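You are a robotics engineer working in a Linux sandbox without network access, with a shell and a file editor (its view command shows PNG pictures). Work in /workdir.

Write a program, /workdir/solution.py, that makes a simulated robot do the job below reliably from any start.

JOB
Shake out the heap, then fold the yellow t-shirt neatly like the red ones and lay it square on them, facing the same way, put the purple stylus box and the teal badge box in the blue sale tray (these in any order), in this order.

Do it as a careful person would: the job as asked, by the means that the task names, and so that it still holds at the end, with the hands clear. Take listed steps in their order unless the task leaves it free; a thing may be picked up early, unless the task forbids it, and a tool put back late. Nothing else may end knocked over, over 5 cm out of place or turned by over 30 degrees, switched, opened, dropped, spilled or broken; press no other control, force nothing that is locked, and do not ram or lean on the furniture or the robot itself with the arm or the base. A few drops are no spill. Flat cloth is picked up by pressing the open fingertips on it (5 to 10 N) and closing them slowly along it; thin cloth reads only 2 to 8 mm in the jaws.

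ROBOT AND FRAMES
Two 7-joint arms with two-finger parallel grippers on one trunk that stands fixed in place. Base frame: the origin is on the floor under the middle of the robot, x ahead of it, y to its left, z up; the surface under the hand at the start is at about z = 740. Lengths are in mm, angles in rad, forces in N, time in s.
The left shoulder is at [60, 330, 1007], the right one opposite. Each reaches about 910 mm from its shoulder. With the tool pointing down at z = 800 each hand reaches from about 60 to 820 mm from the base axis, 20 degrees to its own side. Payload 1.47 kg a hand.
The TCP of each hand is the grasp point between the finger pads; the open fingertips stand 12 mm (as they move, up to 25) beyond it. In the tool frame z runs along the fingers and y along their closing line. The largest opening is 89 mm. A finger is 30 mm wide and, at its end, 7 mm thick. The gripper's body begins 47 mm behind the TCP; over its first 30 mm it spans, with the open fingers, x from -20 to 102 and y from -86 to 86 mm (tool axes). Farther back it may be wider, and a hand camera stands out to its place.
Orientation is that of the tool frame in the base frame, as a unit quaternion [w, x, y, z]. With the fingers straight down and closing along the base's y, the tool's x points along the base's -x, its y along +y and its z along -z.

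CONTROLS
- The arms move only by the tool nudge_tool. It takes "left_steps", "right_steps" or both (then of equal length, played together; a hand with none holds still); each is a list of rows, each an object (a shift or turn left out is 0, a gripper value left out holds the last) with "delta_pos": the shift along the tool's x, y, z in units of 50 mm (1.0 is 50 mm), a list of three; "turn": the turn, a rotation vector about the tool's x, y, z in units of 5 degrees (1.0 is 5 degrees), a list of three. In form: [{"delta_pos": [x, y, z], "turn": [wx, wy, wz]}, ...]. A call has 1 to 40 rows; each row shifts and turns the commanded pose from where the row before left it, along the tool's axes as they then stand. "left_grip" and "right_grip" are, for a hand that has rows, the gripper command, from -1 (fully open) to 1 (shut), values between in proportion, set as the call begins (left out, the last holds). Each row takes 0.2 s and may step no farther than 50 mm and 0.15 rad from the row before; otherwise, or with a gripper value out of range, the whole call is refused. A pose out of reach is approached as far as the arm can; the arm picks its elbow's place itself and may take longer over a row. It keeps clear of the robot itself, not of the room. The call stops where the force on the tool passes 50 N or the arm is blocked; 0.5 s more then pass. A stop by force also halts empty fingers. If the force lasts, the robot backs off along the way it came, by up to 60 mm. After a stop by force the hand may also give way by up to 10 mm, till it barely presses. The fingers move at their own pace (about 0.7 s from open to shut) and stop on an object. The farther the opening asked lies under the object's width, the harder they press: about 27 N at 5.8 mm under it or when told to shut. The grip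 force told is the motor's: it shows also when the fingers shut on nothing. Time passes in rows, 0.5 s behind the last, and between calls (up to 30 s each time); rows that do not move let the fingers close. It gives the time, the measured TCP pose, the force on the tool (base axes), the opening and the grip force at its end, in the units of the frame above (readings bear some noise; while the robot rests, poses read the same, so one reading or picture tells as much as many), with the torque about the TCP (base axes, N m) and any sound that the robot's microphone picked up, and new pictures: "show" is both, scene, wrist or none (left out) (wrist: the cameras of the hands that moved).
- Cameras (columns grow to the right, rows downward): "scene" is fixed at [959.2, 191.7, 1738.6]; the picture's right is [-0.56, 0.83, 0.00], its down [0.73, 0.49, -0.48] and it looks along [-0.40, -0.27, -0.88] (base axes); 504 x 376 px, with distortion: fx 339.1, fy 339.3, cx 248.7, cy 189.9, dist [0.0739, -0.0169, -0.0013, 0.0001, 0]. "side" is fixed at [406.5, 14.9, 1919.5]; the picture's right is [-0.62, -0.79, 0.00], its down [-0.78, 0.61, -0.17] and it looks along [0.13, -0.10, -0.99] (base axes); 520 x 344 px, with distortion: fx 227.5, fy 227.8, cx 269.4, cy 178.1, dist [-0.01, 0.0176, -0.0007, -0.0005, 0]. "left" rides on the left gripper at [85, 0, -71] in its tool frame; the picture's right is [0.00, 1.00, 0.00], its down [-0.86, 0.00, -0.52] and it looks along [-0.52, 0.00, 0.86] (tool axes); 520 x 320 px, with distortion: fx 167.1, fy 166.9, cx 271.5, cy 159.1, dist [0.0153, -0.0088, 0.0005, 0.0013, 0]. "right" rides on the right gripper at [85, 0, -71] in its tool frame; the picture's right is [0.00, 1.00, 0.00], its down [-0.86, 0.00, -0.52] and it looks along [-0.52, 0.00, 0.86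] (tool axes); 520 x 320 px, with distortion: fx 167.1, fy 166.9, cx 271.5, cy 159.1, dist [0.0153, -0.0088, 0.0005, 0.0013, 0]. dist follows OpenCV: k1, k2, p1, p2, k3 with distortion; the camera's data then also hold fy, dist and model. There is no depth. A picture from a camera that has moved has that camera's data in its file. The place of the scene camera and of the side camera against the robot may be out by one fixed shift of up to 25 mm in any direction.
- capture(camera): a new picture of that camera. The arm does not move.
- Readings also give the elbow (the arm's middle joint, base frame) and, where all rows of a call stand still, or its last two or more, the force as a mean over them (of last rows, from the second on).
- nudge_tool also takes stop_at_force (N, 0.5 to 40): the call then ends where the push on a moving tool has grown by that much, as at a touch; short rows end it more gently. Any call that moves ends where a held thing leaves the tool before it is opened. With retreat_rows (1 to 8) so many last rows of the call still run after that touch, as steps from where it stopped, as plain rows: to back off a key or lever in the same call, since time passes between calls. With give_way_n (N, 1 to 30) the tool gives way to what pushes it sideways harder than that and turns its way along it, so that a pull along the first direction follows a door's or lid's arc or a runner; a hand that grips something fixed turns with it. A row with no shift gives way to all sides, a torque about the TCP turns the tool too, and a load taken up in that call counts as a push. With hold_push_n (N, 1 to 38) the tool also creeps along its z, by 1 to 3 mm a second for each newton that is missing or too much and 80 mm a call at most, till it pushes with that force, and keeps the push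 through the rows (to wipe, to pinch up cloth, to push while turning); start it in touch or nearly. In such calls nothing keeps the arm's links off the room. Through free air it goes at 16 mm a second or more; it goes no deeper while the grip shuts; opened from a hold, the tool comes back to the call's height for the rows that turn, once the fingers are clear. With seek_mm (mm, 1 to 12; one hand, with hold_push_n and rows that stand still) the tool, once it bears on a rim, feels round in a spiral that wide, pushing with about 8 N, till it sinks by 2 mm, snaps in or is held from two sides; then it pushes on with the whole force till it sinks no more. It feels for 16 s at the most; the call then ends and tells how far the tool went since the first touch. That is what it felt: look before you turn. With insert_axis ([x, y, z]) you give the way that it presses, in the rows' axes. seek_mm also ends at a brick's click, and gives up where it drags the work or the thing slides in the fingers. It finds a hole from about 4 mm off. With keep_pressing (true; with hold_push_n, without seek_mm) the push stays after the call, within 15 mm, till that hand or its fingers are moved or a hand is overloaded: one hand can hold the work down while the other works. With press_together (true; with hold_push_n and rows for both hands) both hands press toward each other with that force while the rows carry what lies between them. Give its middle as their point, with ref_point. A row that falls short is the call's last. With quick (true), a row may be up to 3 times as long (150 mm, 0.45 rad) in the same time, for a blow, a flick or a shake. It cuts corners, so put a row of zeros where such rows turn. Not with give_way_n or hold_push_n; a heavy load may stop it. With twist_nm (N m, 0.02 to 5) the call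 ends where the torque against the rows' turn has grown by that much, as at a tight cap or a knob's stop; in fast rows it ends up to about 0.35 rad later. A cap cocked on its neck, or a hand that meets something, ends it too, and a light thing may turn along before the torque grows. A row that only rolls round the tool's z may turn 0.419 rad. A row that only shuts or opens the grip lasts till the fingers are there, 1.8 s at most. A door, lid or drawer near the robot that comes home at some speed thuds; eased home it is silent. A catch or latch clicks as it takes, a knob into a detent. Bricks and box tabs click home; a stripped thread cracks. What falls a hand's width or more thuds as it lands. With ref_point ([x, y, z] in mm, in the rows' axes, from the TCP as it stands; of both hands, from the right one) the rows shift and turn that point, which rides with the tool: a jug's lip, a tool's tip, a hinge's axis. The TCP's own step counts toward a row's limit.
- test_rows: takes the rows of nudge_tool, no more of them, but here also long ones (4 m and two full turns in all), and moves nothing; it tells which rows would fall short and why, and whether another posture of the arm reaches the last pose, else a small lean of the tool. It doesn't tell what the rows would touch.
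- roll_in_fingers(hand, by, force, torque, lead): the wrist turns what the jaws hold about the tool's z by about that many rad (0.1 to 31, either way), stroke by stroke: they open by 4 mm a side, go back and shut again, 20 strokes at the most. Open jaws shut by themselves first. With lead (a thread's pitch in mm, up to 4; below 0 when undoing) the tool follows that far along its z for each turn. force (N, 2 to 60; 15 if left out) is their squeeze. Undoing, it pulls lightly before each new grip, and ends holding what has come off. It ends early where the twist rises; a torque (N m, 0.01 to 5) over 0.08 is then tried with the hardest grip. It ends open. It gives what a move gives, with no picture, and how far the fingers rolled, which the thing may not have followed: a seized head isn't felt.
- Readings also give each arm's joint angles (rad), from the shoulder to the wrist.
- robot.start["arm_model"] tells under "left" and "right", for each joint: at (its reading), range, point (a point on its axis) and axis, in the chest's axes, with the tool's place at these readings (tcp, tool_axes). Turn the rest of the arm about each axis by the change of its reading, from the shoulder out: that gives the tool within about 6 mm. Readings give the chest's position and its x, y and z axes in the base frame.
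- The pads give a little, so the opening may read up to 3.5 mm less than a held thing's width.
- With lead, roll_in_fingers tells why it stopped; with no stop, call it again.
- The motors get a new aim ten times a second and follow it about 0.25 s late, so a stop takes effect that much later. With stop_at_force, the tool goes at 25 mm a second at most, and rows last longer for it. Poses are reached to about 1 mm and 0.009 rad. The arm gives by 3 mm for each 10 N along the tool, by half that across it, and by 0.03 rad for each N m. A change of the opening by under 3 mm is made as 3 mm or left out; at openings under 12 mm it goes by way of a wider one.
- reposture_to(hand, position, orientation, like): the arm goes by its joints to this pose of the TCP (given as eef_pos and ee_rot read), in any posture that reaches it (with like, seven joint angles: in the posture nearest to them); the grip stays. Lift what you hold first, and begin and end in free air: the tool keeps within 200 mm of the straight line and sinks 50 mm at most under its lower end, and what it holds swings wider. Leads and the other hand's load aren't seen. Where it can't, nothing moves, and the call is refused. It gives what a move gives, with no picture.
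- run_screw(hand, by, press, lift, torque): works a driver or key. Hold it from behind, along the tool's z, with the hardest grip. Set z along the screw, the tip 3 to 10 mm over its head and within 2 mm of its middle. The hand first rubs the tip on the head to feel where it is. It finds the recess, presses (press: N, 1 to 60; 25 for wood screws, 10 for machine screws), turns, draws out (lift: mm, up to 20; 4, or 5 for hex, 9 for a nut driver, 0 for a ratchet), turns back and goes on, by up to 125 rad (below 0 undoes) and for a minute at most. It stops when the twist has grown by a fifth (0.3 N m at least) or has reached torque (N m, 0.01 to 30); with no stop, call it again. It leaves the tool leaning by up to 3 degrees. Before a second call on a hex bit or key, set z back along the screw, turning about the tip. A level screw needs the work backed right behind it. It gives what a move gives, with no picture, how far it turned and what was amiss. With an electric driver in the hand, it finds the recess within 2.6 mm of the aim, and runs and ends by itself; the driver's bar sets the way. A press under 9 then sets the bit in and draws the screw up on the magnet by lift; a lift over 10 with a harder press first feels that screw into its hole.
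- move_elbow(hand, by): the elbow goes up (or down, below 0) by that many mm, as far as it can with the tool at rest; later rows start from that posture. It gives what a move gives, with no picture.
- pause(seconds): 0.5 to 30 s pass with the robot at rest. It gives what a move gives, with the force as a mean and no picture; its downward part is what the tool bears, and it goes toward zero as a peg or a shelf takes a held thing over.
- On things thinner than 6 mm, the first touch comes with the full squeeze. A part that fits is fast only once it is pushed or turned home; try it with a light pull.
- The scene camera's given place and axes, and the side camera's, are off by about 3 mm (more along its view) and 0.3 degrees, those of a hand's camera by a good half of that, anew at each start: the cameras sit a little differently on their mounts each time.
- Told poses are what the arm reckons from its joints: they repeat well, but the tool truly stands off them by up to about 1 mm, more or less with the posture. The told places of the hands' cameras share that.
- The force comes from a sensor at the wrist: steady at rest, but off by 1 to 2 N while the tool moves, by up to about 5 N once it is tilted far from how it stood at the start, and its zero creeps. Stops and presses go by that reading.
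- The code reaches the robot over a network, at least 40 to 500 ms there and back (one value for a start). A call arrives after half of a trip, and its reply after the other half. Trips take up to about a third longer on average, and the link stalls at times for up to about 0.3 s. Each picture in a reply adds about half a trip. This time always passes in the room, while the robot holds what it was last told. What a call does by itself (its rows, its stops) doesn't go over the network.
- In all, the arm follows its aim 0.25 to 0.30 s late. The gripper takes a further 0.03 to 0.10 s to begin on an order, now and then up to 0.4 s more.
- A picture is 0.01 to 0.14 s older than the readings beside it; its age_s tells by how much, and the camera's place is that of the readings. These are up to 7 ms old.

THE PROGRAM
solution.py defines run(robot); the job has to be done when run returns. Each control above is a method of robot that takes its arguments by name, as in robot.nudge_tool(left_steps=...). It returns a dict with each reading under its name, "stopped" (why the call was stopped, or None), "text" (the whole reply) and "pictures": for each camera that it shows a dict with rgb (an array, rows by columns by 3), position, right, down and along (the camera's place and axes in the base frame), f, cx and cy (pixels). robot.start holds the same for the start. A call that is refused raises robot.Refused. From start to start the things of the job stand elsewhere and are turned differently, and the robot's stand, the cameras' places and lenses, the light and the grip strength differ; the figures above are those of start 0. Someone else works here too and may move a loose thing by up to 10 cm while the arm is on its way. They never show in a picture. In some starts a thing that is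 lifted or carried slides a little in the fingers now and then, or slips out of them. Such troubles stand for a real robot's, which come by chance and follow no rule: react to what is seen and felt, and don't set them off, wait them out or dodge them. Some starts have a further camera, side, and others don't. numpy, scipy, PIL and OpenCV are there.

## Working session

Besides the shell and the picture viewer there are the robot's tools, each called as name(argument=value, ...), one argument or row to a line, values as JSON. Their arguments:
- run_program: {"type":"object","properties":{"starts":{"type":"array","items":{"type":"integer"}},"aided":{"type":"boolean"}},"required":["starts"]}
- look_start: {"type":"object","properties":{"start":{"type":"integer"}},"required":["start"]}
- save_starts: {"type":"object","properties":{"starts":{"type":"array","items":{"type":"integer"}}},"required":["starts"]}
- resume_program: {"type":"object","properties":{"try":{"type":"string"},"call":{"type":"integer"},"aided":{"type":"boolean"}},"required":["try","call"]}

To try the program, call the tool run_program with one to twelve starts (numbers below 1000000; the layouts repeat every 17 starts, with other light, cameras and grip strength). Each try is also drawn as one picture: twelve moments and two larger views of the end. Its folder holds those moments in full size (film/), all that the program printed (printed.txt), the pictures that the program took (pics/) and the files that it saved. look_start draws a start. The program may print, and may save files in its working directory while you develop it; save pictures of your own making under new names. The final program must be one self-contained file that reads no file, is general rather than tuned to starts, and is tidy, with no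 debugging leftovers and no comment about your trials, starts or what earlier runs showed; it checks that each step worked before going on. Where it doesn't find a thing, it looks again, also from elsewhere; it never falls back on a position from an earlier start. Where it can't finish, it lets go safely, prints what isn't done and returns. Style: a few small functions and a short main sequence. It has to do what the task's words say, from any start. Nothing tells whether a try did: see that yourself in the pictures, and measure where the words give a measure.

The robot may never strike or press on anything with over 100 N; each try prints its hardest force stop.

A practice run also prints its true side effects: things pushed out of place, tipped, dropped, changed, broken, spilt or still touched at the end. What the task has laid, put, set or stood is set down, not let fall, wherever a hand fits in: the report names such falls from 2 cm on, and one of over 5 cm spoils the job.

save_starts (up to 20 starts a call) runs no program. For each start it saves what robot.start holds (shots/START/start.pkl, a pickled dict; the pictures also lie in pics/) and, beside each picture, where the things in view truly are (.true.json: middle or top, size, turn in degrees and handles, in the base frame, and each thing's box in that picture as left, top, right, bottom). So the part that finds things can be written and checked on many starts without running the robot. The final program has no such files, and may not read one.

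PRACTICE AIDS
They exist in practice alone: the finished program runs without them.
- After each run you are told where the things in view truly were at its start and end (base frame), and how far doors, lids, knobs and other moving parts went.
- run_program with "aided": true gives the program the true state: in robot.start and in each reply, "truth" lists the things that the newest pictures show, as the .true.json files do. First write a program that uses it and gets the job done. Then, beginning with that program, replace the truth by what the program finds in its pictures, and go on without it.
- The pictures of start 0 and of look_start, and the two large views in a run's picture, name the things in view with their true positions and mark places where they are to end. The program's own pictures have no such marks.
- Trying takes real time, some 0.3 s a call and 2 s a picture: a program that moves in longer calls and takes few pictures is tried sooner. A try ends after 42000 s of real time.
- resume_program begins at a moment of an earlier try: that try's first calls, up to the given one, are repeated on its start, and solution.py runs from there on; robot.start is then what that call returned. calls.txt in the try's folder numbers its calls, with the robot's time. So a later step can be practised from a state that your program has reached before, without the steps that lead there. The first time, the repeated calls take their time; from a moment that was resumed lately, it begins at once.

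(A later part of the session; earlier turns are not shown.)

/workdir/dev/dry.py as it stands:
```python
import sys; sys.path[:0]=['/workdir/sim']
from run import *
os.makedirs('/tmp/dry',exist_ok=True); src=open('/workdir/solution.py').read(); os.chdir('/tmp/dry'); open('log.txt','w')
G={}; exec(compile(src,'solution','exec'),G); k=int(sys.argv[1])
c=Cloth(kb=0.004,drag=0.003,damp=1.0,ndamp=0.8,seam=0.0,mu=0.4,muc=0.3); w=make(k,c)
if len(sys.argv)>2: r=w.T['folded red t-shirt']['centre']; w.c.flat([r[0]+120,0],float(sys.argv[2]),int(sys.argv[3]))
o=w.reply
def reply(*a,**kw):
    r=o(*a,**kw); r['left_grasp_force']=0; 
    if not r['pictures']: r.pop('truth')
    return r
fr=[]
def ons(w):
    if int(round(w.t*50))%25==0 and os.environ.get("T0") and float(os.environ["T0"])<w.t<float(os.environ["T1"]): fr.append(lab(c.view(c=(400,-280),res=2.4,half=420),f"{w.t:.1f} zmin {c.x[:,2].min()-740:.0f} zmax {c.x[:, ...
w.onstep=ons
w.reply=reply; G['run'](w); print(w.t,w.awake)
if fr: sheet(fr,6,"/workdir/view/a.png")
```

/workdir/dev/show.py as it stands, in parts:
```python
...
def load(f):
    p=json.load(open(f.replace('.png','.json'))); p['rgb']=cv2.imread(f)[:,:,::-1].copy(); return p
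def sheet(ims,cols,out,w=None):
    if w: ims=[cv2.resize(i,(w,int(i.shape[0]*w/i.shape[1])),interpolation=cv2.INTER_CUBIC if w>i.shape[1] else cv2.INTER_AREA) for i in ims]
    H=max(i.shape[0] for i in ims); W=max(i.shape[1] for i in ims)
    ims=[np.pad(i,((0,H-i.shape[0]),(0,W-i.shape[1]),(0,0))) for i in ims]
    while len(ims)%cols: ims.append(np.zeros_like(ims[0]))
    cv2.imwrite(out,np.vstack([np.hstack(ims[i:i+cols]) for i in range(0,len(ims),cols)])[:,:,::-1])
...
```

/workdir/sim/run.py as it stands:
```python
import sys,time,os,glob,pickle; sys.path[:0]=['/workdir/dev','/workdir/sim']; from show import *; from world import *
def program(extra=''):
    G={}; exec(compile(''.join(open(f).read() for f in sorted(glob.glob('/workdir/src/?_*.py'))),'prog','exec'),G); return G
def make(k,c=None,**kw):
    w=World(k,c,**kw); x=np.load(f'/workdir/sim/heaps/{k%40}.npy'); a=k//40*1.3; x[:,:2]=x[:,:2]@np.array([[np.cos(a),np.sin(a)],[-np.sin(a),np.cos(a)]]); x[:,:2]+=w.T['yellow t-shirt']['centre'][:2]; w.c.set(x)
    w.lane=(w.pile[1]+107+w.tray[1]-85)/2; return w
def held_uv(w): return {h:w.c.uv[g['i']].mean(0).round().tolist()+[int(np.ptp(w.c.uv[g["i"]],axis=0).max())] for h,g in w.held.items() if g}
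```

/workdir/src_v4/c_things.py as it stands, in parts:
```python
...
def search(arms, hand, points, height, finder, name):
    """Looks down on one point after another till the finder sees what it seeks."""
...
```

run_program(
  starts=[2,11,13,10],
  aided=true,
)

```text
start 2: the program ran to its end; ended at 52 s after 23 calls; force stops 0; side effects: none; picture: runs/014_start2/film.png
truly, at the start (base frame, mm): yellow t-shirt middle [781.0, -376.0, 775.0], its own corners (two of the hem, then the upper outer ends) [[705.0, -348.0, 742.0], [783.0, -353.0, 741.0], [769.0, -475.0, 741.0], [744.0, -288.0, 743.0]], the middle of its top edge [855.0, -452.0, 742.0], 17% lying open; purple stylus box middle [603.0, 420.0, 761.0], turned -87.0 degrees; sale tray top [723.0, 420.0, 753.0], turned -90.0 degrees; teal badge box middle [523.0, 474.0, 763.0], turned -73.0 degrees; folded red t-shirt middle [462.0, -362.0, 771.0], turned -86.0 degrees; folded red t-shirt middle [475.0, -367.0, 750.0], turned -88.0 degrees; sale board middle [643.0, 420.0, 744.0], turned -90.0 degrees
truly, at the end (base frame, mm): yellow t-shirt middle [781.0, -376.0, 775.0], its own corners (two of the hem, then the upper outer ends) [[705.0, -348.0, 742.0], [783.0, -353.0, 741.0], [769.0, -475.0, 741.0], [744.0, -288.0, 743.0]], the middle of its top edge [855.0, -452.0, 742.0], 17% lying open; purple stylus box middle [603.0, 420.0, 761.0], turned -87.0 degrees; sale tray top [723.0, 420.0, 753.0], turned -90.0 degrees; teal badge box middle [523.0, 474.0, 763.0], turned -73.0 degrees

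start 11: the program ran to its end; ended at 68 s after 32 calls; force stops 0; side effects: none; picture: runs/014_start11/film.png
truly, at the start (base frame, mm): yellow t-shirt middle [695.0, -541.0, 775.0], its own corners (two of the hem, then the upper outer ends) [[617.0, -564.0, 742.0], [683.0, -521.0, 741.0], [744.0, -627.0, 741.0], [613.0, -493.0, 743.0]], the middle of its top edge [800.0, -558.0, 742.0], 18% lying open; purple stylus box middle [513.0, 270.0, 761.0], turned -90.0 degrees; sale tray top [633.0, 264.0, 753.0], turned -93.0 degrees; teal badge box middle [443.0, 274.0, 763.0], turned -90.0 degrees; folded red t-shirt middle [344.0, -543.0, 771.0], turned -90.0 degrees; folded red t-shirt middle [353.0, -552.0, 750.0], turned -93.0 degrees; sale board middle [553.0, 268.0, 744.0], turned -93.0 degrees
truly, at the end (base frame, mm): yellow t-shirt middle [695.0, -541.0, 775.0], its own corners (two of the hem, then the upper outer ends) [[617.0, -564.0, 742.0], [683.0, -521.0, 741.0], [744.0, -627.0, 741.0], [613.0, -493.0, 743.0]], the middle of its top edge [800.0, -558.0, 742.0], 18% lying open; purple stylus box middle [513.0, 270.0, 761.0], turned -90.0 degrees; sale tray top [633.0, 264.0, 753.0], turned -93.0 degrees; teal badge box middle [443.0, 274.0, 763.0], turned -90.0 degrees; sale board middle [553.0, 268.0, 744.0], turned -93.0 degrees; blue sale tray middle [633.0, 264.0, 763.0], turned -93.0 degrees

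start 13: the program ran to its end; ended at 71 s after 28 calls; force stops 0; side effects: none; picture: runs/014_start13/film.png
truly, at the start (base frame, mm): yellow t-shirt middle [783.0, -328.0, 775.0], its own corners (two of the hem, then the upper outer ends) [[711.0, -291.0, 742.0], [788.0, -306.0, 741.0], [758.0, -425.0, 741.0], [758.0, -237.0, 743.0]], the middle of its top edge [846.0, -414.0, 742.0], 17% lying open; purple stylus box middle [614.0, 472.0, 761.0], turned -88.0 degrees; sale tray top [734.0, 469.0, 753.0], turned -91.0 degrees; teal badge box middle [492.0, 491.0, 763.0], turned -16.0 degrees; folded red t-shirt middle [455.0, -318.0, 771.0], turned -86.0 degrees; folded red t-shirt middle [468.0, -322.0, 750.0], turned -88.0 degrees
truly, at the end (base frame, mm): yellow t-shirt middle [783.0, -328.0, 775.0], its own corners (two of the hem, then the upper outer ends) [[711.0, -291.0, 742.0], [788.0, -306.0, 741.0], [758.0, -425.0, 741.0], [758.0, -237.0, 743.0]], the middle of its top edge [846.0, -414.0, 742.0], 17% lying open; purple stylus box middle [614.0, 472.0, 761.0], turned -88.0 degrees; sale tray top [734.0, 469.0, 753.0], turned -91.0 degrees; teal badge box middle [492.0, 491.0, 763.0], turned -16.0 degrees; folded red t-shirt middle [455.0, -318.0, 771.0], turned -86.0 degrees; folded red t-shirt middle [468.0, -322.0, 750.0], turned -88.0 degrees

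start 10: the program ran to its end; ended at 68 s after 28 calls; force stops 0; side effects: none; picture: runs/014_start10/film.png
truly, at the start (base frame, mm): yellow t-shirt middle [725.0, -372.0, 775.0], its own corners (two of the hem, then the upper outer ends) [[649.0, -399.0, 742.0], [712.0, -353.0, 741.0], [779.0, -457.0, 741.0], [641.0, -328.0, 743.0]], the middle of its top edge [831.0, -384.0, 742.0], 17% lying open; purple stylus box middle [565.0, 405.0, 761.0], turned -87.0 degrees; sale tray top [685.0, 405.0, 753.0], turned -90.0 degrees; teal badge box middle [307.0, 344.0, 754.0], turned 70.0 degrees; folded red t-shirt middle [402.0, -364.0, 771.0], turned -90.0 degrees; folded red t-shirt middle [411.0, -373.0, 750.0], turned -93.0 degrees; sale board middle [605.0, 405.0, 744.0], turned -90.0 degrees; blue sale tray middle [685.0, 405.0, 763.0], turned -90.0 degrees
truly, at the end (base frame, mm): yellow t-shirt middle [725.0, -372.0, 775.0], its own corners (two of the hem, then the upper outer ends) [[649.0, -399.0, 742.0], [712.0, -353.0, 741.0], [779.0, -457.0, 741.0], [641.0, -328.0, 743.0]], the middle of its top edge [831.0, -384.0, 742.0], 17% lying open; purple stylus box middle [565.0, 405.0, 761.0], turned -87.0 degrees; sale tray top [685.0, 405.0, 753.0], turned -90.0 degrees; teal badge box middle [307.0, 344.0, 754.0], turned 70.0 degrees; folded red t-shirt middle [402.0, -364.0, 771.0], turned -90.0 degrees; folded red t-shirt middle [411.0, -373.0, 750.0], turned -93.0 degrees
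```

```bash
cd /workdir; for s in 2 11 13 10; do echo == $s; grep -v '^      {' runs/014_start$s/log.txt | python3 -c "
import sys,re
L=sys.stdin.read().split('\n')
for i,l in enumerate(L):
    if l.startswith('      q'):
        p=L[i-1]; w=p.split()
        if 'False' in l or ' | ' in p or re.search('sweep|carry',p): print(w[0],w[2][:11],' '.join(re.findall(r'[LR]\[.*?\]',p)),l[8:], p[p.index(' | '):][:170] if ' | ' in p else '', p[p.index('STOP'):] if 'STOP' in p else '')
    elif not re.match(r'\d+ ',l) and not l.startswith('  '): print(l[:200])
"; done
```

```text
== 2
room 320.65123031565935 26.69133035450068 36.33575246947592
9 carry<fold_ L[445,-28,794] R[786,-43,787] True r [0,16] [0.2,1.1,0.3,1.0,-0.5,0.7,0.7] l [-45,20] [0.3,0.4,0.3,2.3,-0.4,0.2,0.3]  
10 sweep_off<f L[445,56,884] R[783,-2,876] True r [0,16] [0.3,1.0,0.3,1.0,-0.5,0.7,0.7] l [-45,20] [-0.3,-0.1,0.9,2.5,0.3,0.4,-0.4]  
14 carry<fold_ L[784,92,789] R[446,79,793] True l [0,12] [0.0,1.2,0.6,1.0,-0.8,0.9,0.7] r [45,20] [0.3,0.5,0.5,2.1,-0.7,0.3,0.6]  
15 sweep_off<f L[783,52,878] R[447,-4,882] True l [0,12] [0.1,1.0,0.6,1.0,-0.8,0.9,0.7] r [45,20] [-0.3,0.1,1.0,2.4,-0.1,0.4,0.0]  
19 carry<fold_ L[358,103,798] R[362,-50,797] True l [-52,26] [-1.2,0.2,1.7,2.9,-0.2,-0.2,-0.2] r [36,26] [-1.3,-0.1,2.0,2.8,-0.6,-0.2,0.7]  
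20 sweep_off<f L[316,104,888] R[321,-50,889] True l [-52,26] [-0.8,-0.6,1.0,2.6,-1.9,-0.8,1.6] r [36,26] [0.8,-0.4,0.0,2.9,-0.3,0.2,0.5]  
21 look L[515,155,1154] R[523,-103,1160] True l [0,18] [-2.2,-0.7,1.7,0.9,-2.3,-1.6,3.1] r [0,18] [0.6,-0.1,-0.1,1.7,-0.2,1.3,0.6]  | row 4 (row 4: joint 6, 7 at its end (1 is at the shoulder); short by 10.0 mm and 0.035 rad) right_eef_pos: [523.2, -103.2, 1160.5] right_ee_ 
23 pinch<fold_ L[515,155,1153] R[564,-90,1118] False l [0,18] [-2.2,-0.7,1.7,0.9,-2.3,-1.6,3.1] r [10,19] [0.6,0.0,-0.1,1.7,-0.1,1.1,0.4]  | row 1 (row 1: joint 6, 7 at its end (1 is at the shoulder); short by 60.0 mm and 0.314 rad) right_eef_pos: [563.8, -90.0, 1118.2] right_ee_r 
Traceback (most recent call last):
<run_path>.Trouble: an arm was held up: it fell short


== 11
room 206.05955935823462 -28.113575693742632 -129.9519600477023
10 carry<fold_ L[331,-81,791] R[670,-94,785] True r [0,0] [0.1,0.9,0.4,1.3,-0.3,1.0,0.5] l [-45,20] [0.3,0.3,0.6,2.4,-1.0,0.3,1.0]  
11 sweep_off<f L[331,1,882] R[669,-51,876] True r [0,0] [0.2,0.8,0.4,1.1,-0.3,1.2,0.6] l [-45,20] [0.1,-0.3,0.8,2.6,0.4,0.4,-0.2]  
15 carry<fold_ L[670,39,784] R[330,25,793] True l [0,0] [0.1,1.0,0.5,1.2,-0.5,1.1,0.7] r [45,20] [0.2,0.2,0.6,2.6,-0.9,0.1,0.9]  
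16 sweep_off<f L[669,-2,872] R[330,-58,883] True l [0,0] [0.2,1.0,0.6,1.0,-0.5,1.3,0.7] r [45,20] [0.2,-0.4,0.7,2.8,0.6,0.4,-0.4]  
20 carry<fold_ L[236,46,793] R[235,-103,795] True l [90,0] [-0.1,-0.2,1.2,2.7,0.4,0.5,2.3] r [-90,0] [-0.1,-0.5,1.1,2.8,0.8,0.7,1.9]  
21 sweep_off<f L[193,47,882] R[193,-103,886] True l [90,0] [0.3,-0.6,0.9,2.7,0.6,1.0,2.2] r [-90,0] [0.2,-0.9,0.8,2.8,0.7,1.2,2.0]  
26 carry<fold_ L[206,73,792] R[204,-78,795] True l [90,0] [0.5,-0.2,0.6,2.9,0.3,0.5,2.4] r [-90,0] [0.5,-0.3,0.6,2.9,0.3,0.5,2.4]  
27 sweep_off<f L[164,72,882] R[163,-78,885] True l [90,0] [0.7,-0.6,0.5,2.8,0.4,1.0,2.5] r [-90,0] [0.7,-0.7,0.5,2.8,0.4,1.0,2.4]  
Traceback (most recent call last):
Refused: row 21 steps farther than a row can; nothing moved


== 13
room 313.41479061734367 72.6100780797571 83.77472180125974
9 carry<fold_ L[440,19,794] R[776,3,786] True r [0,18] [0.3,1.1,0.3,1.0,-0.7,0.7,0.8] l [-45,20] [0.3,0.3,0.3,2.5,-0.3,0.1,0.1]  
10 sweep_off<f L[440,102,884] R[774,44,875] True r [0,18] [0.3,1.0,0.3,1.0,-0.7,0.7,0.9] l [-45,20] [-0.3,-0.2,0.9,2.6,0.6,0.4,-0.7]  
14 carry<fold_ L[779,137,790] R[440,126,792] True l [0,8] [-0.1,1.2,0.7,1.0,-0.8,1.0,0.6] r [45,20] [0.3,0.6,0.6,2.0,-0.9,0.4,0.7]  
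15 sweep_off<f L[776,97,880] R[440,43,882] True l [0,8] [-0.0,1.0,0.7,1.0,-0.8,1.1,0.6] r [45,20] [-0.2,0.2,1.0,2.3,-0.4,0.4,0.3]  
19 carry<fold_ L[349,150,798] R[357,-5,798] True l [116,-26] [0.2,-0.2,0.4,2.8,1.4,0.3,1.3] r [24,30] [-1.1,-0.4,1.9,2.7,-0.5,-0.2,1.1]  
20 sweep_off<f L[308,151,888] R[316,-4,888] True l [116,-26] [0.1,-0.8,0.5,3.0,1.0,0.7,1.9] r [24,30] [0.3,-0.4,0.7,2.8,-0.2,0.2,0.8]  
25 carry<fold_ L[317,175,798] R[323,22,797] True l [97,-24] [0.2,-0.3,0.2,2.9,1.1,0.5,1.2] r [47,26] [0.5,0.2,0.3,2.5,-1.5,0.0,1.4]  
26 sweep_off<f L[275,175,888] R[281,22,887] True l [97,-24] [0.1,-0.9,0.3,3.0,0.8,0.9,1.6] r [47,26] [0.9,-0.3,0.2,2.8,-0.2,0.2,0.4]  
28 r4 R[291,-297,1095] False r [0,31] [0.6,-1.4,-0.1,2.7,-0.4,1.3,0.5]  STOP stopped in row 4 (right hand): the arm was blocked; the commanded pose is now the measured one
Traceback (most recent call last):
<run_path>.Trouble: an arm was held up: stopped in row 4 (right hand): the arm was blocked; the commanded pose is now the measured one


== 10
room 257.17741977078344 25.405055982447664 28.702527991223832
9 carry<fold_ L[381,-28,793] R[720,-43,785] True r [0,0] [0.2,1.1,0.4,1.0,-0.4,1.0,0.6] l [-45,20] [0.4,0.3,0.4,2.5,-0.7,0.1,0.6]  
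10 sweep_off<f L[382,55,883] R[717,-3,877] True r [0,0] [0.2,0.9,0.4,1.0,-0.4,1.1,0.6] l [-45,20] [-0.2,-0.3,0.9,2.6,0.7,0.4,-0.6]  
14 carry<fold_ L[720,91,785] R[381,78,792] True l [0,0] [0.0,1.1,0.7,1.0,-0.7,1.2,0.6] r [45,20] [0.3,0.4,0.6,2.3,-0.9,0.3,0.8]  
15 sweep_off<f L[718,51,875] R[382,-5,883] True l [0,0] [0.0,1.0,0.8,1.0,-0.7,1.2,0.7] r [45,20] [-0.3,-0.2,1.1,2.5,0.4,0.4,-0.3]  
19 carry<fold_ L[286,101,797] R[289,-51,797] True l [90,-20] [-1.6,0.4,2.1,3.0,-0.1,0.2,2.2] r [-97,-22] [-1.1,0.3,1.8,2.9,-0.1,0.0,2.4]  
20 sweep_off<f L[244,102,888] R[247,-52,887] True l [90,-20] [-2.1,0.8,2.7,3.0,-0.0,0.6,2.4] r [-97,-22] [-1.9,0.6,2.7,2.9,-0.1,0.5,2.6]  
25 carry<fold_ L[256,126,795] R[258,-24,796] True l [90,0] [-0.3,-0.6,1.2,2.8,0.9,0.8,1.7] r [-90,-14] [-1.1,0.2,2.0,2.8,0.0,0.2,2.4]  
26 sweep_off<f L[215,126,885] R[216,-24,887] True l [90,0] [0.1,-1.0,0.8,2.8,0.7,1.2,1.9] r [-90,-14] [-1.5,0.5,2.5,2.8,-0.3,0.6,2.8]  
28 r4 R[351,-248,1124] False r [0,24] [-1.6,1.2,2.7,2.4,-0.9,1.7,1.1]  STOP stopped in row 4 (right hand): the arm was blocked (forearm on something outside); the commanded pose is now t
Traceback (most recent call last):
<run_path>.Trouble: an arm was held up: stopped in row 4 (right hand): the arm was blocked (forearm on something outside); the commanded pose is now the measured one
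```

```bash
cd /workdir && grep -v '^      {' runs/014_start11/log.txt | tail -32 | cut -c1-260; grep -v '^      {' runs/014_start10/log.txt | grep -B4 -A2 STOP | cut -c1-300;  grep -v '^      {' runs/014_start13/log.txt | grep -B4 -A2 STOP | cut -c1-300
```

```text
  File "solution.py", line 868, in stack
    carry(arms, [station(pack, edge - 60, 125), station(pack, edge - 150, hang + 20), station(pack, edge - 150, top)]
    ~~~~~^^^^^^^^^^^^^^^^^^^^^^^^^^^^^^^^^^^^^^^^^^^^^^^^^^^^^^^^^^^^^^^^^^^^^^^^^^^^^^^^^^^^^^^^^^^^^^^^^^^^^^^^^^^^
          + [station(pile, start, top)] * 3, [220, 250, 250, 300, 300, 300])
          ^^^^^^^^^^^^^^^^^^^^^^^^^^^^^^^^^^^^^^^^^^^^^^^^^^^^^^^^^^^^^^^^^^
  File "solution.py", line 595, in carry
    arms.move({hand: [station[hand] for station in stations] for hand in stations[0]}, speed)
    ~~~~~~~~~^^^^^^^^^^^^^^^^^^^^^^^^^^^^^^^^^^^^^^^^^^^^^^^^^^^^^^^^^^^^^^^^^^^^^^^^^^^^^^^^
  File "solution.py", line 186, in move
    if not self.attempt(paths, speed, opening, **options):
           ~~~~~~~~~~~~^^^^^^^^^^^^^^^^^^^^^^^^^^^^^^^^^^
  File "solution.py", line 182, in attempt
    return all(self.play({hand: poses[first:first + 40] for hand, poses in rows.items()}, opening, options)
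               for first in range(0, max(map(len, rows.values())), 40))
  File "solution.py", line 182, in <genexpr>
    return all(self.play({hand: poses[first:first + 40] for hand, poses in rows.items()}, opening, options)
               ~~~~~~~~~^^^^^^^^^^^^^^^^^^^^^^^^^^^^^^^^^^^^^^^^^^^^^^^^^^^^^^^^^^^^^^^^^^^^^^^^^^^^^^^^^^^
  File "solution.py", line 1048, in play
    ok = _play(self, rows, opening, options)
  File "solution.py", line 166, in play
    self.reply = self.robot.nudge_tool(quick=quick, **call, **options)
                 ~~~~~~~~~~~~~~~~~~~~~^^^^^^^^^^^^^^^^^^^^^^^^^^^^^^^^
  File "solution.py", line 1007, in call
    t0 = _time.time(); r = f(**k); s.n += 1; s.note(r)
                           ~^^^^^
           ~~~~~~~~~~~~^^
Refused: row 21 steps farther than a row can; nothing moved

26 20:40 sweep_off<fold_over r5 t=62.7 real=5 L[215,126,885] F[0,0,0] w35.9 R[216,-24,887] F[0,0,0] w35.9
      q True l [90,0] [0.1,-1.0,0.8,2.8,0.7,1.2,1.9] r [-90,-14] [-1.5,0.5,2.5,2.8,-0.3,0.6,2.8]
27 20:40 look r7 t=65.0 real=6 L[458,156,1161] F[0,0,0] w88.7 R[461,-106,1160] F[0,0,0] w88.3
      q True l [0,18] [0.1,-0.4,0.3,1.9,-0.0,1.3,0.4] r [0,18] [-1.2,0.6,2.2,1.8,-0.7,1.5,1.0]
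28 20:41  r4 t=67.6 real=7 R[351,-248,1124] F[0,0,0] w88.3 STOP stopped in row 4 (right hand): the arm was blocked (forearm on something outside); the commanded pose is now t
      q False r [0,24] [-1.6,1.2,2.7,2.4,-0.9,1.7,1.1]
Traceback (most recent call last):
26 20:40 sweep_off<fold_over r5 t=66.7 real=6 L[275,175,888] F[0,0,1] w36.0 R[281,22,887] F[0,0,0] w36.0
      q True l [97,-24] [0.1,-0.9,0.3,3.0,0.8,0.9,1.6] r [47,26] [0.9,-0.3,0.2,2.8,-0.2,0.2,0.4]
27 20:41 look r8 t=69.4 real=7 L[515,203,1162] F[0,0,0] w88.7 R[516,-57,1160] F[0,0,0] w88.4
      q True l [0,18] [0.2,-0.2,0.1,1.8,-0.1,1.2,0.3] r [0,18] [0.7,-0.0,-0.0,1.6,-0.2,1.3,0.6]
28 20:41  r4 t=71.2 real=4 R[291,-297,1095] F[0,-1,0] w88.4 STOP stopped in row 4 (right hand): the arm was blocked; the commanded pose is now the measured one
      q False r [0,31] [0.6,-1.4,-0.1,2.7,-0.4,1.3,0.5]
Traceback (most recent call last):
```

View /workdir/runs/014_start10/film.png

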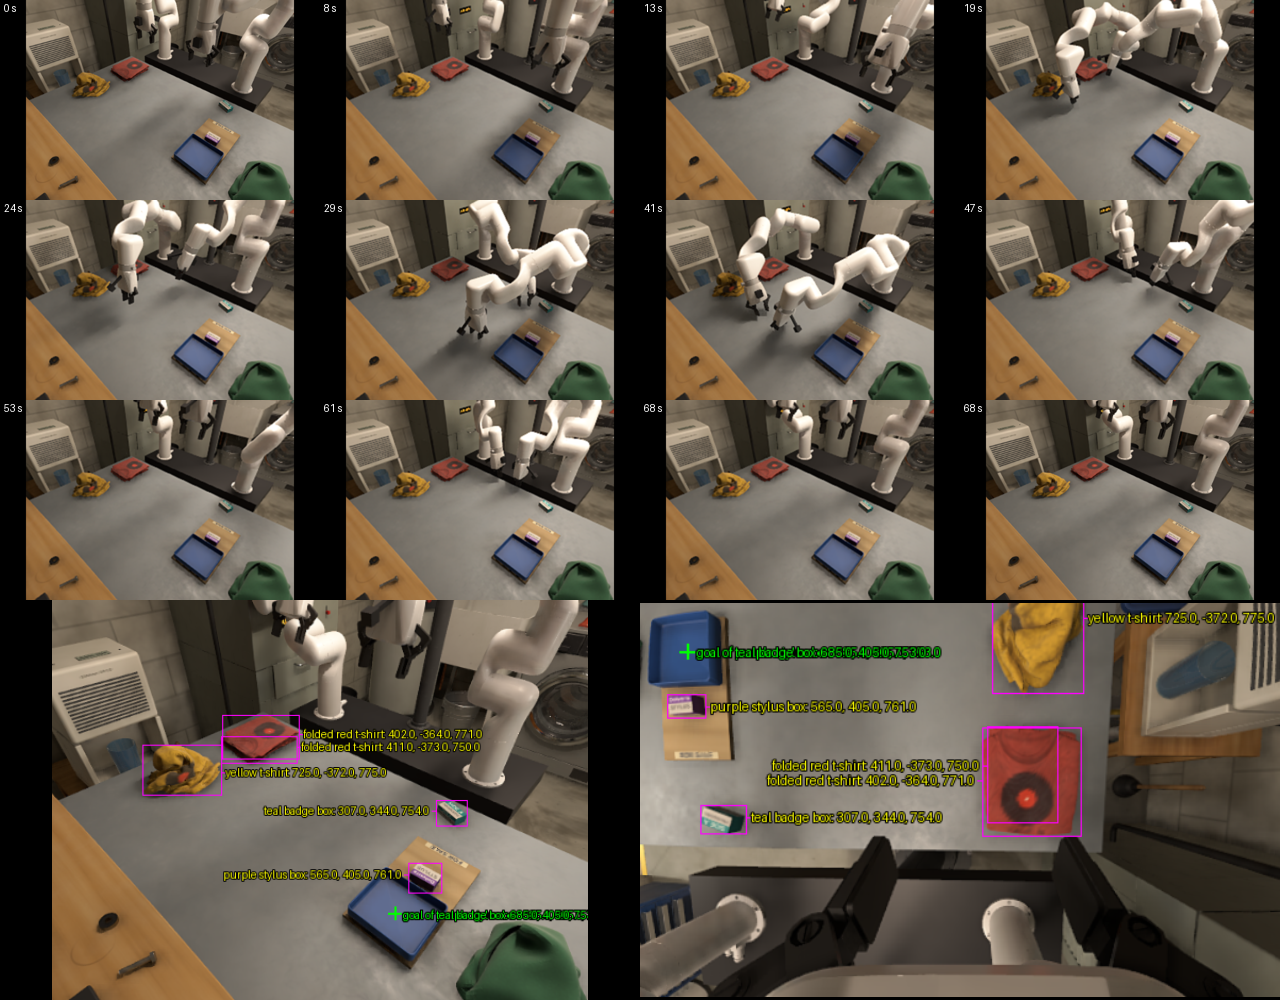

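```bash
cd /workdir && ls shots/*/pics/*side.png | tr '\n' ' '; python3 - <<'P'
import sys,glob; sys.path[:0]=['/workdir/dev','/workdir/sim']
from run import *
ims=[lab(load(f)['rgb'].copy(),f.split('/')[1]) for f in sorted(glob.glob('shots/*/pics/000_side.png'))]
print([i.shape for i in ims])
sheet([cv2.resize(i,(520,344)) for i in ims[:9]],3,'view/a.png')
P
```

```text
shots/0/pics/000_side.png shots/1/pics/000_side.png shots/10/pics/000_side.png shots/11/pics/000_side.png shots/12/pics/000_side.png shots/13/pics/000_side.png shots/14/pics/000_side.png shots/15/pics/000_side.png shots/16/pics/000_side.png shots/2/pics/000_side.png shots/3/pics/000_side.png shots/4/pics/000_side.png shots/5/pics/000_side.png shots/6/pics/000_side.png shots/7/pics/000_side.png shots/8/pics/000_side.png shots/9/pics/000_side.png [(344, 520, 3), (344, 520, 3), (344, 520, 3), (344, 520, 3), (344, 520, 3), (344, 520, 3), (344, 520, 3), (344, 520, 3), (344, 520, 3), (344, 520, 3), (344, 520, 3), (344, 520, 3), (344, 520, 3), (344, 520, 3), (344, 520, 3), (344, 520, 3), (344, 520, 3)]
```

View /workdir/view/a.png

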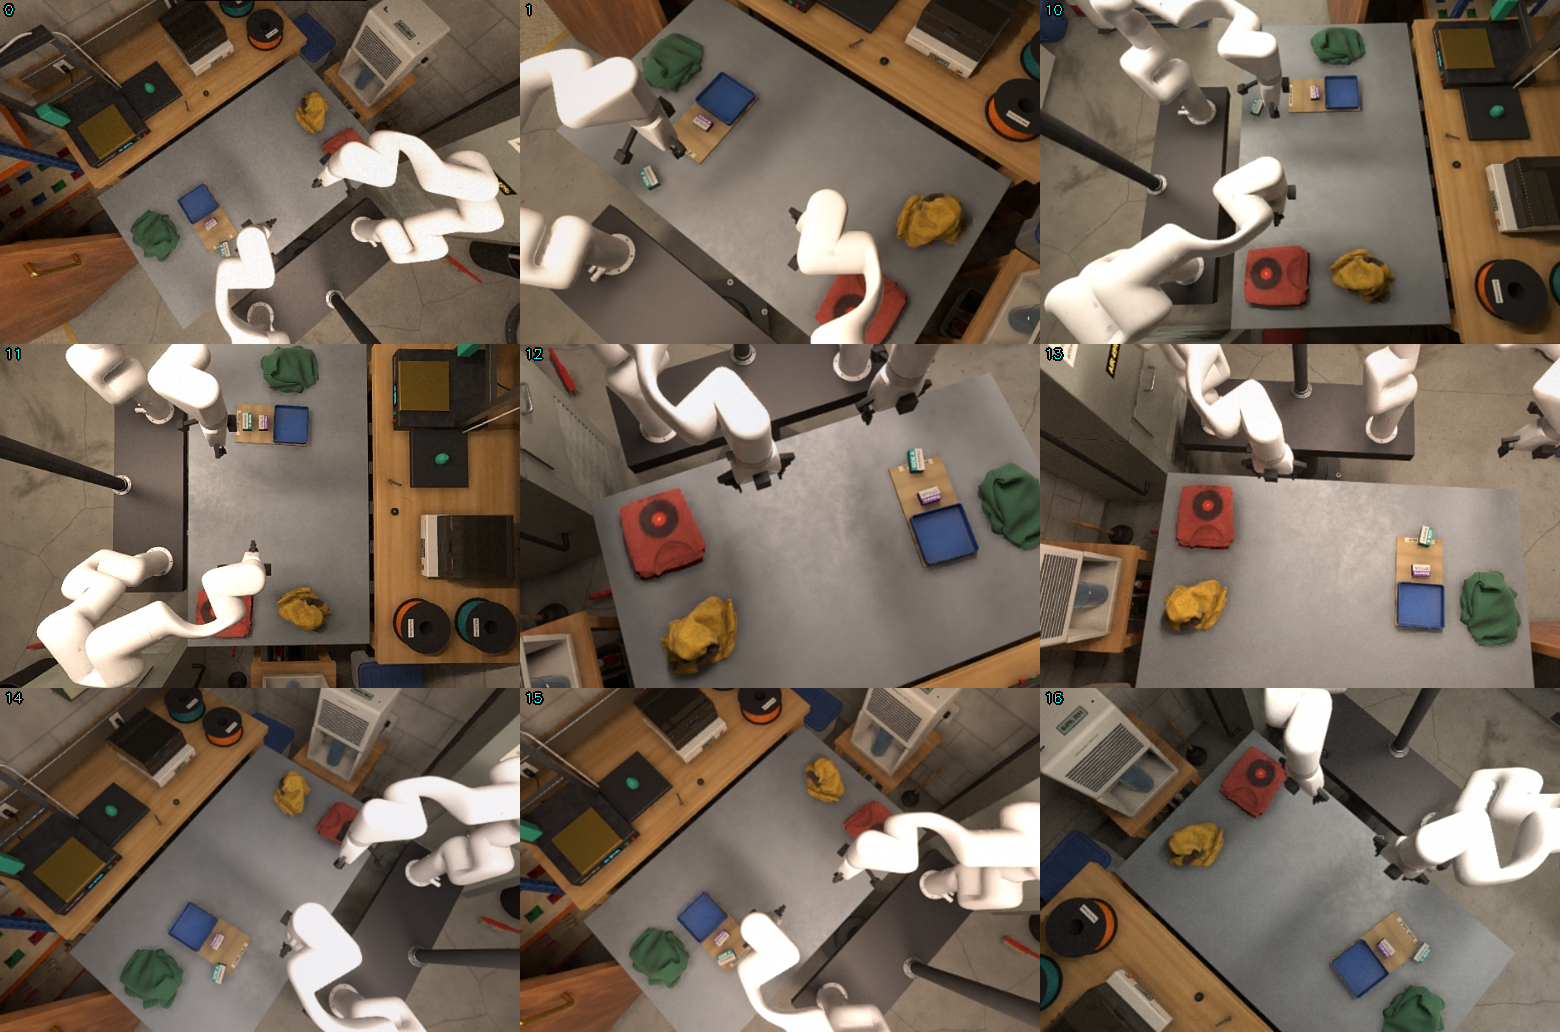

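```bash
cd /workdir && export OMP_NUM_THREADS=1 OPENBLAS_NUM_THREADS=1; for k in 11 3 0 4; do echo == $k; timeout 250 python3 dev/dry.py $k 2>&1 | tail -4; grep -A1 -E "stack|Refused" /tmp/dry/log.txt | cut -c1-200 | tail -12; done
```

```text
== 11
64.9600000000043 0
29 20:43 pinch<stack r8 t=63.0 real=0 L[394,74,781] F[0,0,0] w50.0 R[394,-79,778] F[0,0,0] w50.0
      q True l [-90,20] [1.5,0.3,-0.9,2.5,1.1,0.5,-1.9] r [-90,0] [0.6,0.2,0.0,2.4,-0.0,0.5,2.2]
30 20:43 pinch<stack r2 t=64.9 real=0 L[394,74,793] F[0,0,0] w0.0 R[394,-79,790] F[0,0,0] w0.0
      q True l [-90,20] [1.2,0.1,-0.6,2.5,0.9,0.5,-1.8] r [-90,0] [0.6,0.2,0.0,2.4,-0.0,0.5,2.2]
--
  File "solution", line 868, in stack
  File "solution", line 595, in carry
--
    if np.linalg.norm(d)>50*m+1e-6 or np.linalg.norm(t)>0.15*m+1e-6: raise s.Refused(f'row too long {d} {t}')
                                                                     ^^^^^^^^^^^^^^^^^^^^^^^^^^^^^^^^^^^^^^^^
world.World.Refused: row too long [-3.7694   0.0852  21.15705] [0.2253693  0.46740476 0.0814231 ]

== 3
83.74000000000056 0
29 20:43 pinch<stack r8 t=68.2 real=0 L[405,81,781] F[0,0,0] w50.0 R[405,-72,778] F[0,0,0] w50.0
      q True l [-90,20] [1.4,0.2,-0.8,2.5,1.1,0.5,-1.9] r [-90,0] [0.6,0.2,0.1,2.4,-0.0,0.5,2.2]
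30 20:43 pinch<stack r2 t=70.3 real=0 L[405,81,793] F[0,0,0] w0.0 R[405,-72,790] F[0,0,0] w0.0
      q True l [-90,20] [1.1,0.1,-0.5,2.5,0.9,0.5,-1.8] r [-90,0] [0.6,0.2,0.0,2.4,-0.0,0.6,2.2]
31 20:43 carry<stack r22 t=75.6 real=0 L[470,-444,1070] F[0,0,0] w0.0 R[477,-612,1088] F[0,0,0] w0.0
      q True l [-90,20] [0.7,1.2,0.8,1.0,-0.0,-0.3,-1.2] r [-90,0] [-0.0,0.1,-0.6,1.6,0.1,1.5,0.9]
32 20:43 carry<stack r13 t=79.0 real=0 L[278,-454,834] F[0,0,0] w0.0 R[280,-612,834] F[0,0,0] w0.0
      q True l [-90,20] [1.3,1.1,0.0,1.0,0.1,0.5,-0.4] r [-90,0] [-0.7,-0.1,-0.2,2.6,-0.1,0.7,0.7]
33 20:43 sweep_off<stack r5 t=80.9 real=0 L[239,-454,925] F[0,0,0] w36.0 R[240,-612,924] F[0,0,0] w36.0
      q True l [-90,20] [1.3,0.9,0.0,1.0,0.1,0.7,-0.3] r [-90,0] [-0.9,-0.4,-0.1,2.6,-0.1,1.0,0.6]
== 0
84.5400000000004 0
29 20:43 pinch<stack r8 t=68.8 real=0 L[455,60,781] F[0,0,0] w50.0 R[455,-92,778] F[0,0,0] w50.0
      q True l [-90,20] [0.8,0.3,-0.3,2.3,0.9,0.5,-1.8] r [-90,0] [0.4,0.3,0.2,2.3,-0.1,0.6,2.2]
30 20:43 pinch<stack r2 t=70.9 real=0 L[455,60,793] F[0,0,0] w0.0 R[455,-92,790] F[0,0,0] w0.0
      q True l [-90,20] [0.7,0.3,-0.1,2.3,0.8,0.5,-1.7] r [-90,0] [0.4,0.3,0.1,2.3,-0.1,0.6,2.2]
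31 20:43 carry<stack r22 t=76.2 real=0 L[517,-434,1064] F[0,0,0] w0.0 R[525,-601,1088] F[0,0,0] w0.0
      q True l [-90,20] [0.7,1.6,1.6,0.6,-0.7,-0.2,-1.5] r [-90,0] [-0.2,0.2,-0.4,1.4,0.1,1.5,1.0]
32 20:43 carry<stack r14 t=79.8 real=0 L[326,-443,834] F[0,0,0] w0.0 R[328,-601,834] F[0,0,0] w0.0
      q True l [-90,20] [1.2,1.1,0.0,1.0,0.2,0.5,-0.5] r [-90,0] [-0.6,-0.1,-0.1,2.5,-0.0,0.7,0.8]
33 20:43 sweep_off<stack r5 t=81.7 real=0 L[287,-444,925] F[0,0,0] w36.0 R[288,-601,924] F[0,0,0] w36.0
      q True l [-90,20] [1.3,0.9,0.0,1.0,0.2,0.7,-0.4] r [-90,0] [-0.8,-0.3,-0.1,2.5,-0.0,1.0,0.7]
== 4
91.79999999999896 0
30 20:43 pinch<stack r8 t=75.5 real=0 L[391,84,781] F[0,0,0] w50.0 R[391,-69,778] F[0,0,0] w50.0
      q True l [-90,20] [1.6,0.3,-1.0,2.5,1.1,0.5,-1.9] r [-90,0] [0.6,0.2,0.0,2.4,-0.0,0.5,2.2]
31 20:43 pinch<stack r2 t=77.7 real=0 L[391,84,793] F[0,0,0] w0.0 R[391,-69,790] F[0,0,0] w0.0
      q True l [-90,20] [1.3,0.1,-0.7,2.5,0.9,0.5,-1.8] r [-90,0] [0.6,0.2,0.0,2.4,-0.0,0.6,2.2]
32 20:43 carry<stack r21 t=83.0 real=0 L[455,-416,1082] F[0,0,0] w0.0 R[462,-579,1088] F[0,0,0] w0.0
      q True l [-89,20] [1.0,0.8,0.2,1.0,0.3,0.4,-0.8] r [-89,0] [0.2,-0.0,-0.7,1.7,-0.0,1.4,1.0]
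33 20:43 carry<stack r13 t=86.7 real=0 L[262,-428,836] F[0,0,0] w0.0 R[264,-582,834] F[0,0,0] w0.0
      q True l [-89,20] [1.3,1.0,0.0,1.0,0.1,0.7,-0.3] r [-89,0] [-0.6,-0.3,-0.3,2.7,-0.1,0.7,0.8]
34 20:43 sweep_off<stack r5 t=88.7 real=0 L[223,-428,926] F[0,0,0] w36.0 R[225,-582,924] F[0,0,0] w36.0
      q True l [-89,20] [1.3,0.9,0.0,1.0,0.1,0.8,-0.3] r [-89,0] [-0.8,-0.5,-0.2,2.7,-0.1,1.0,0.7]
```

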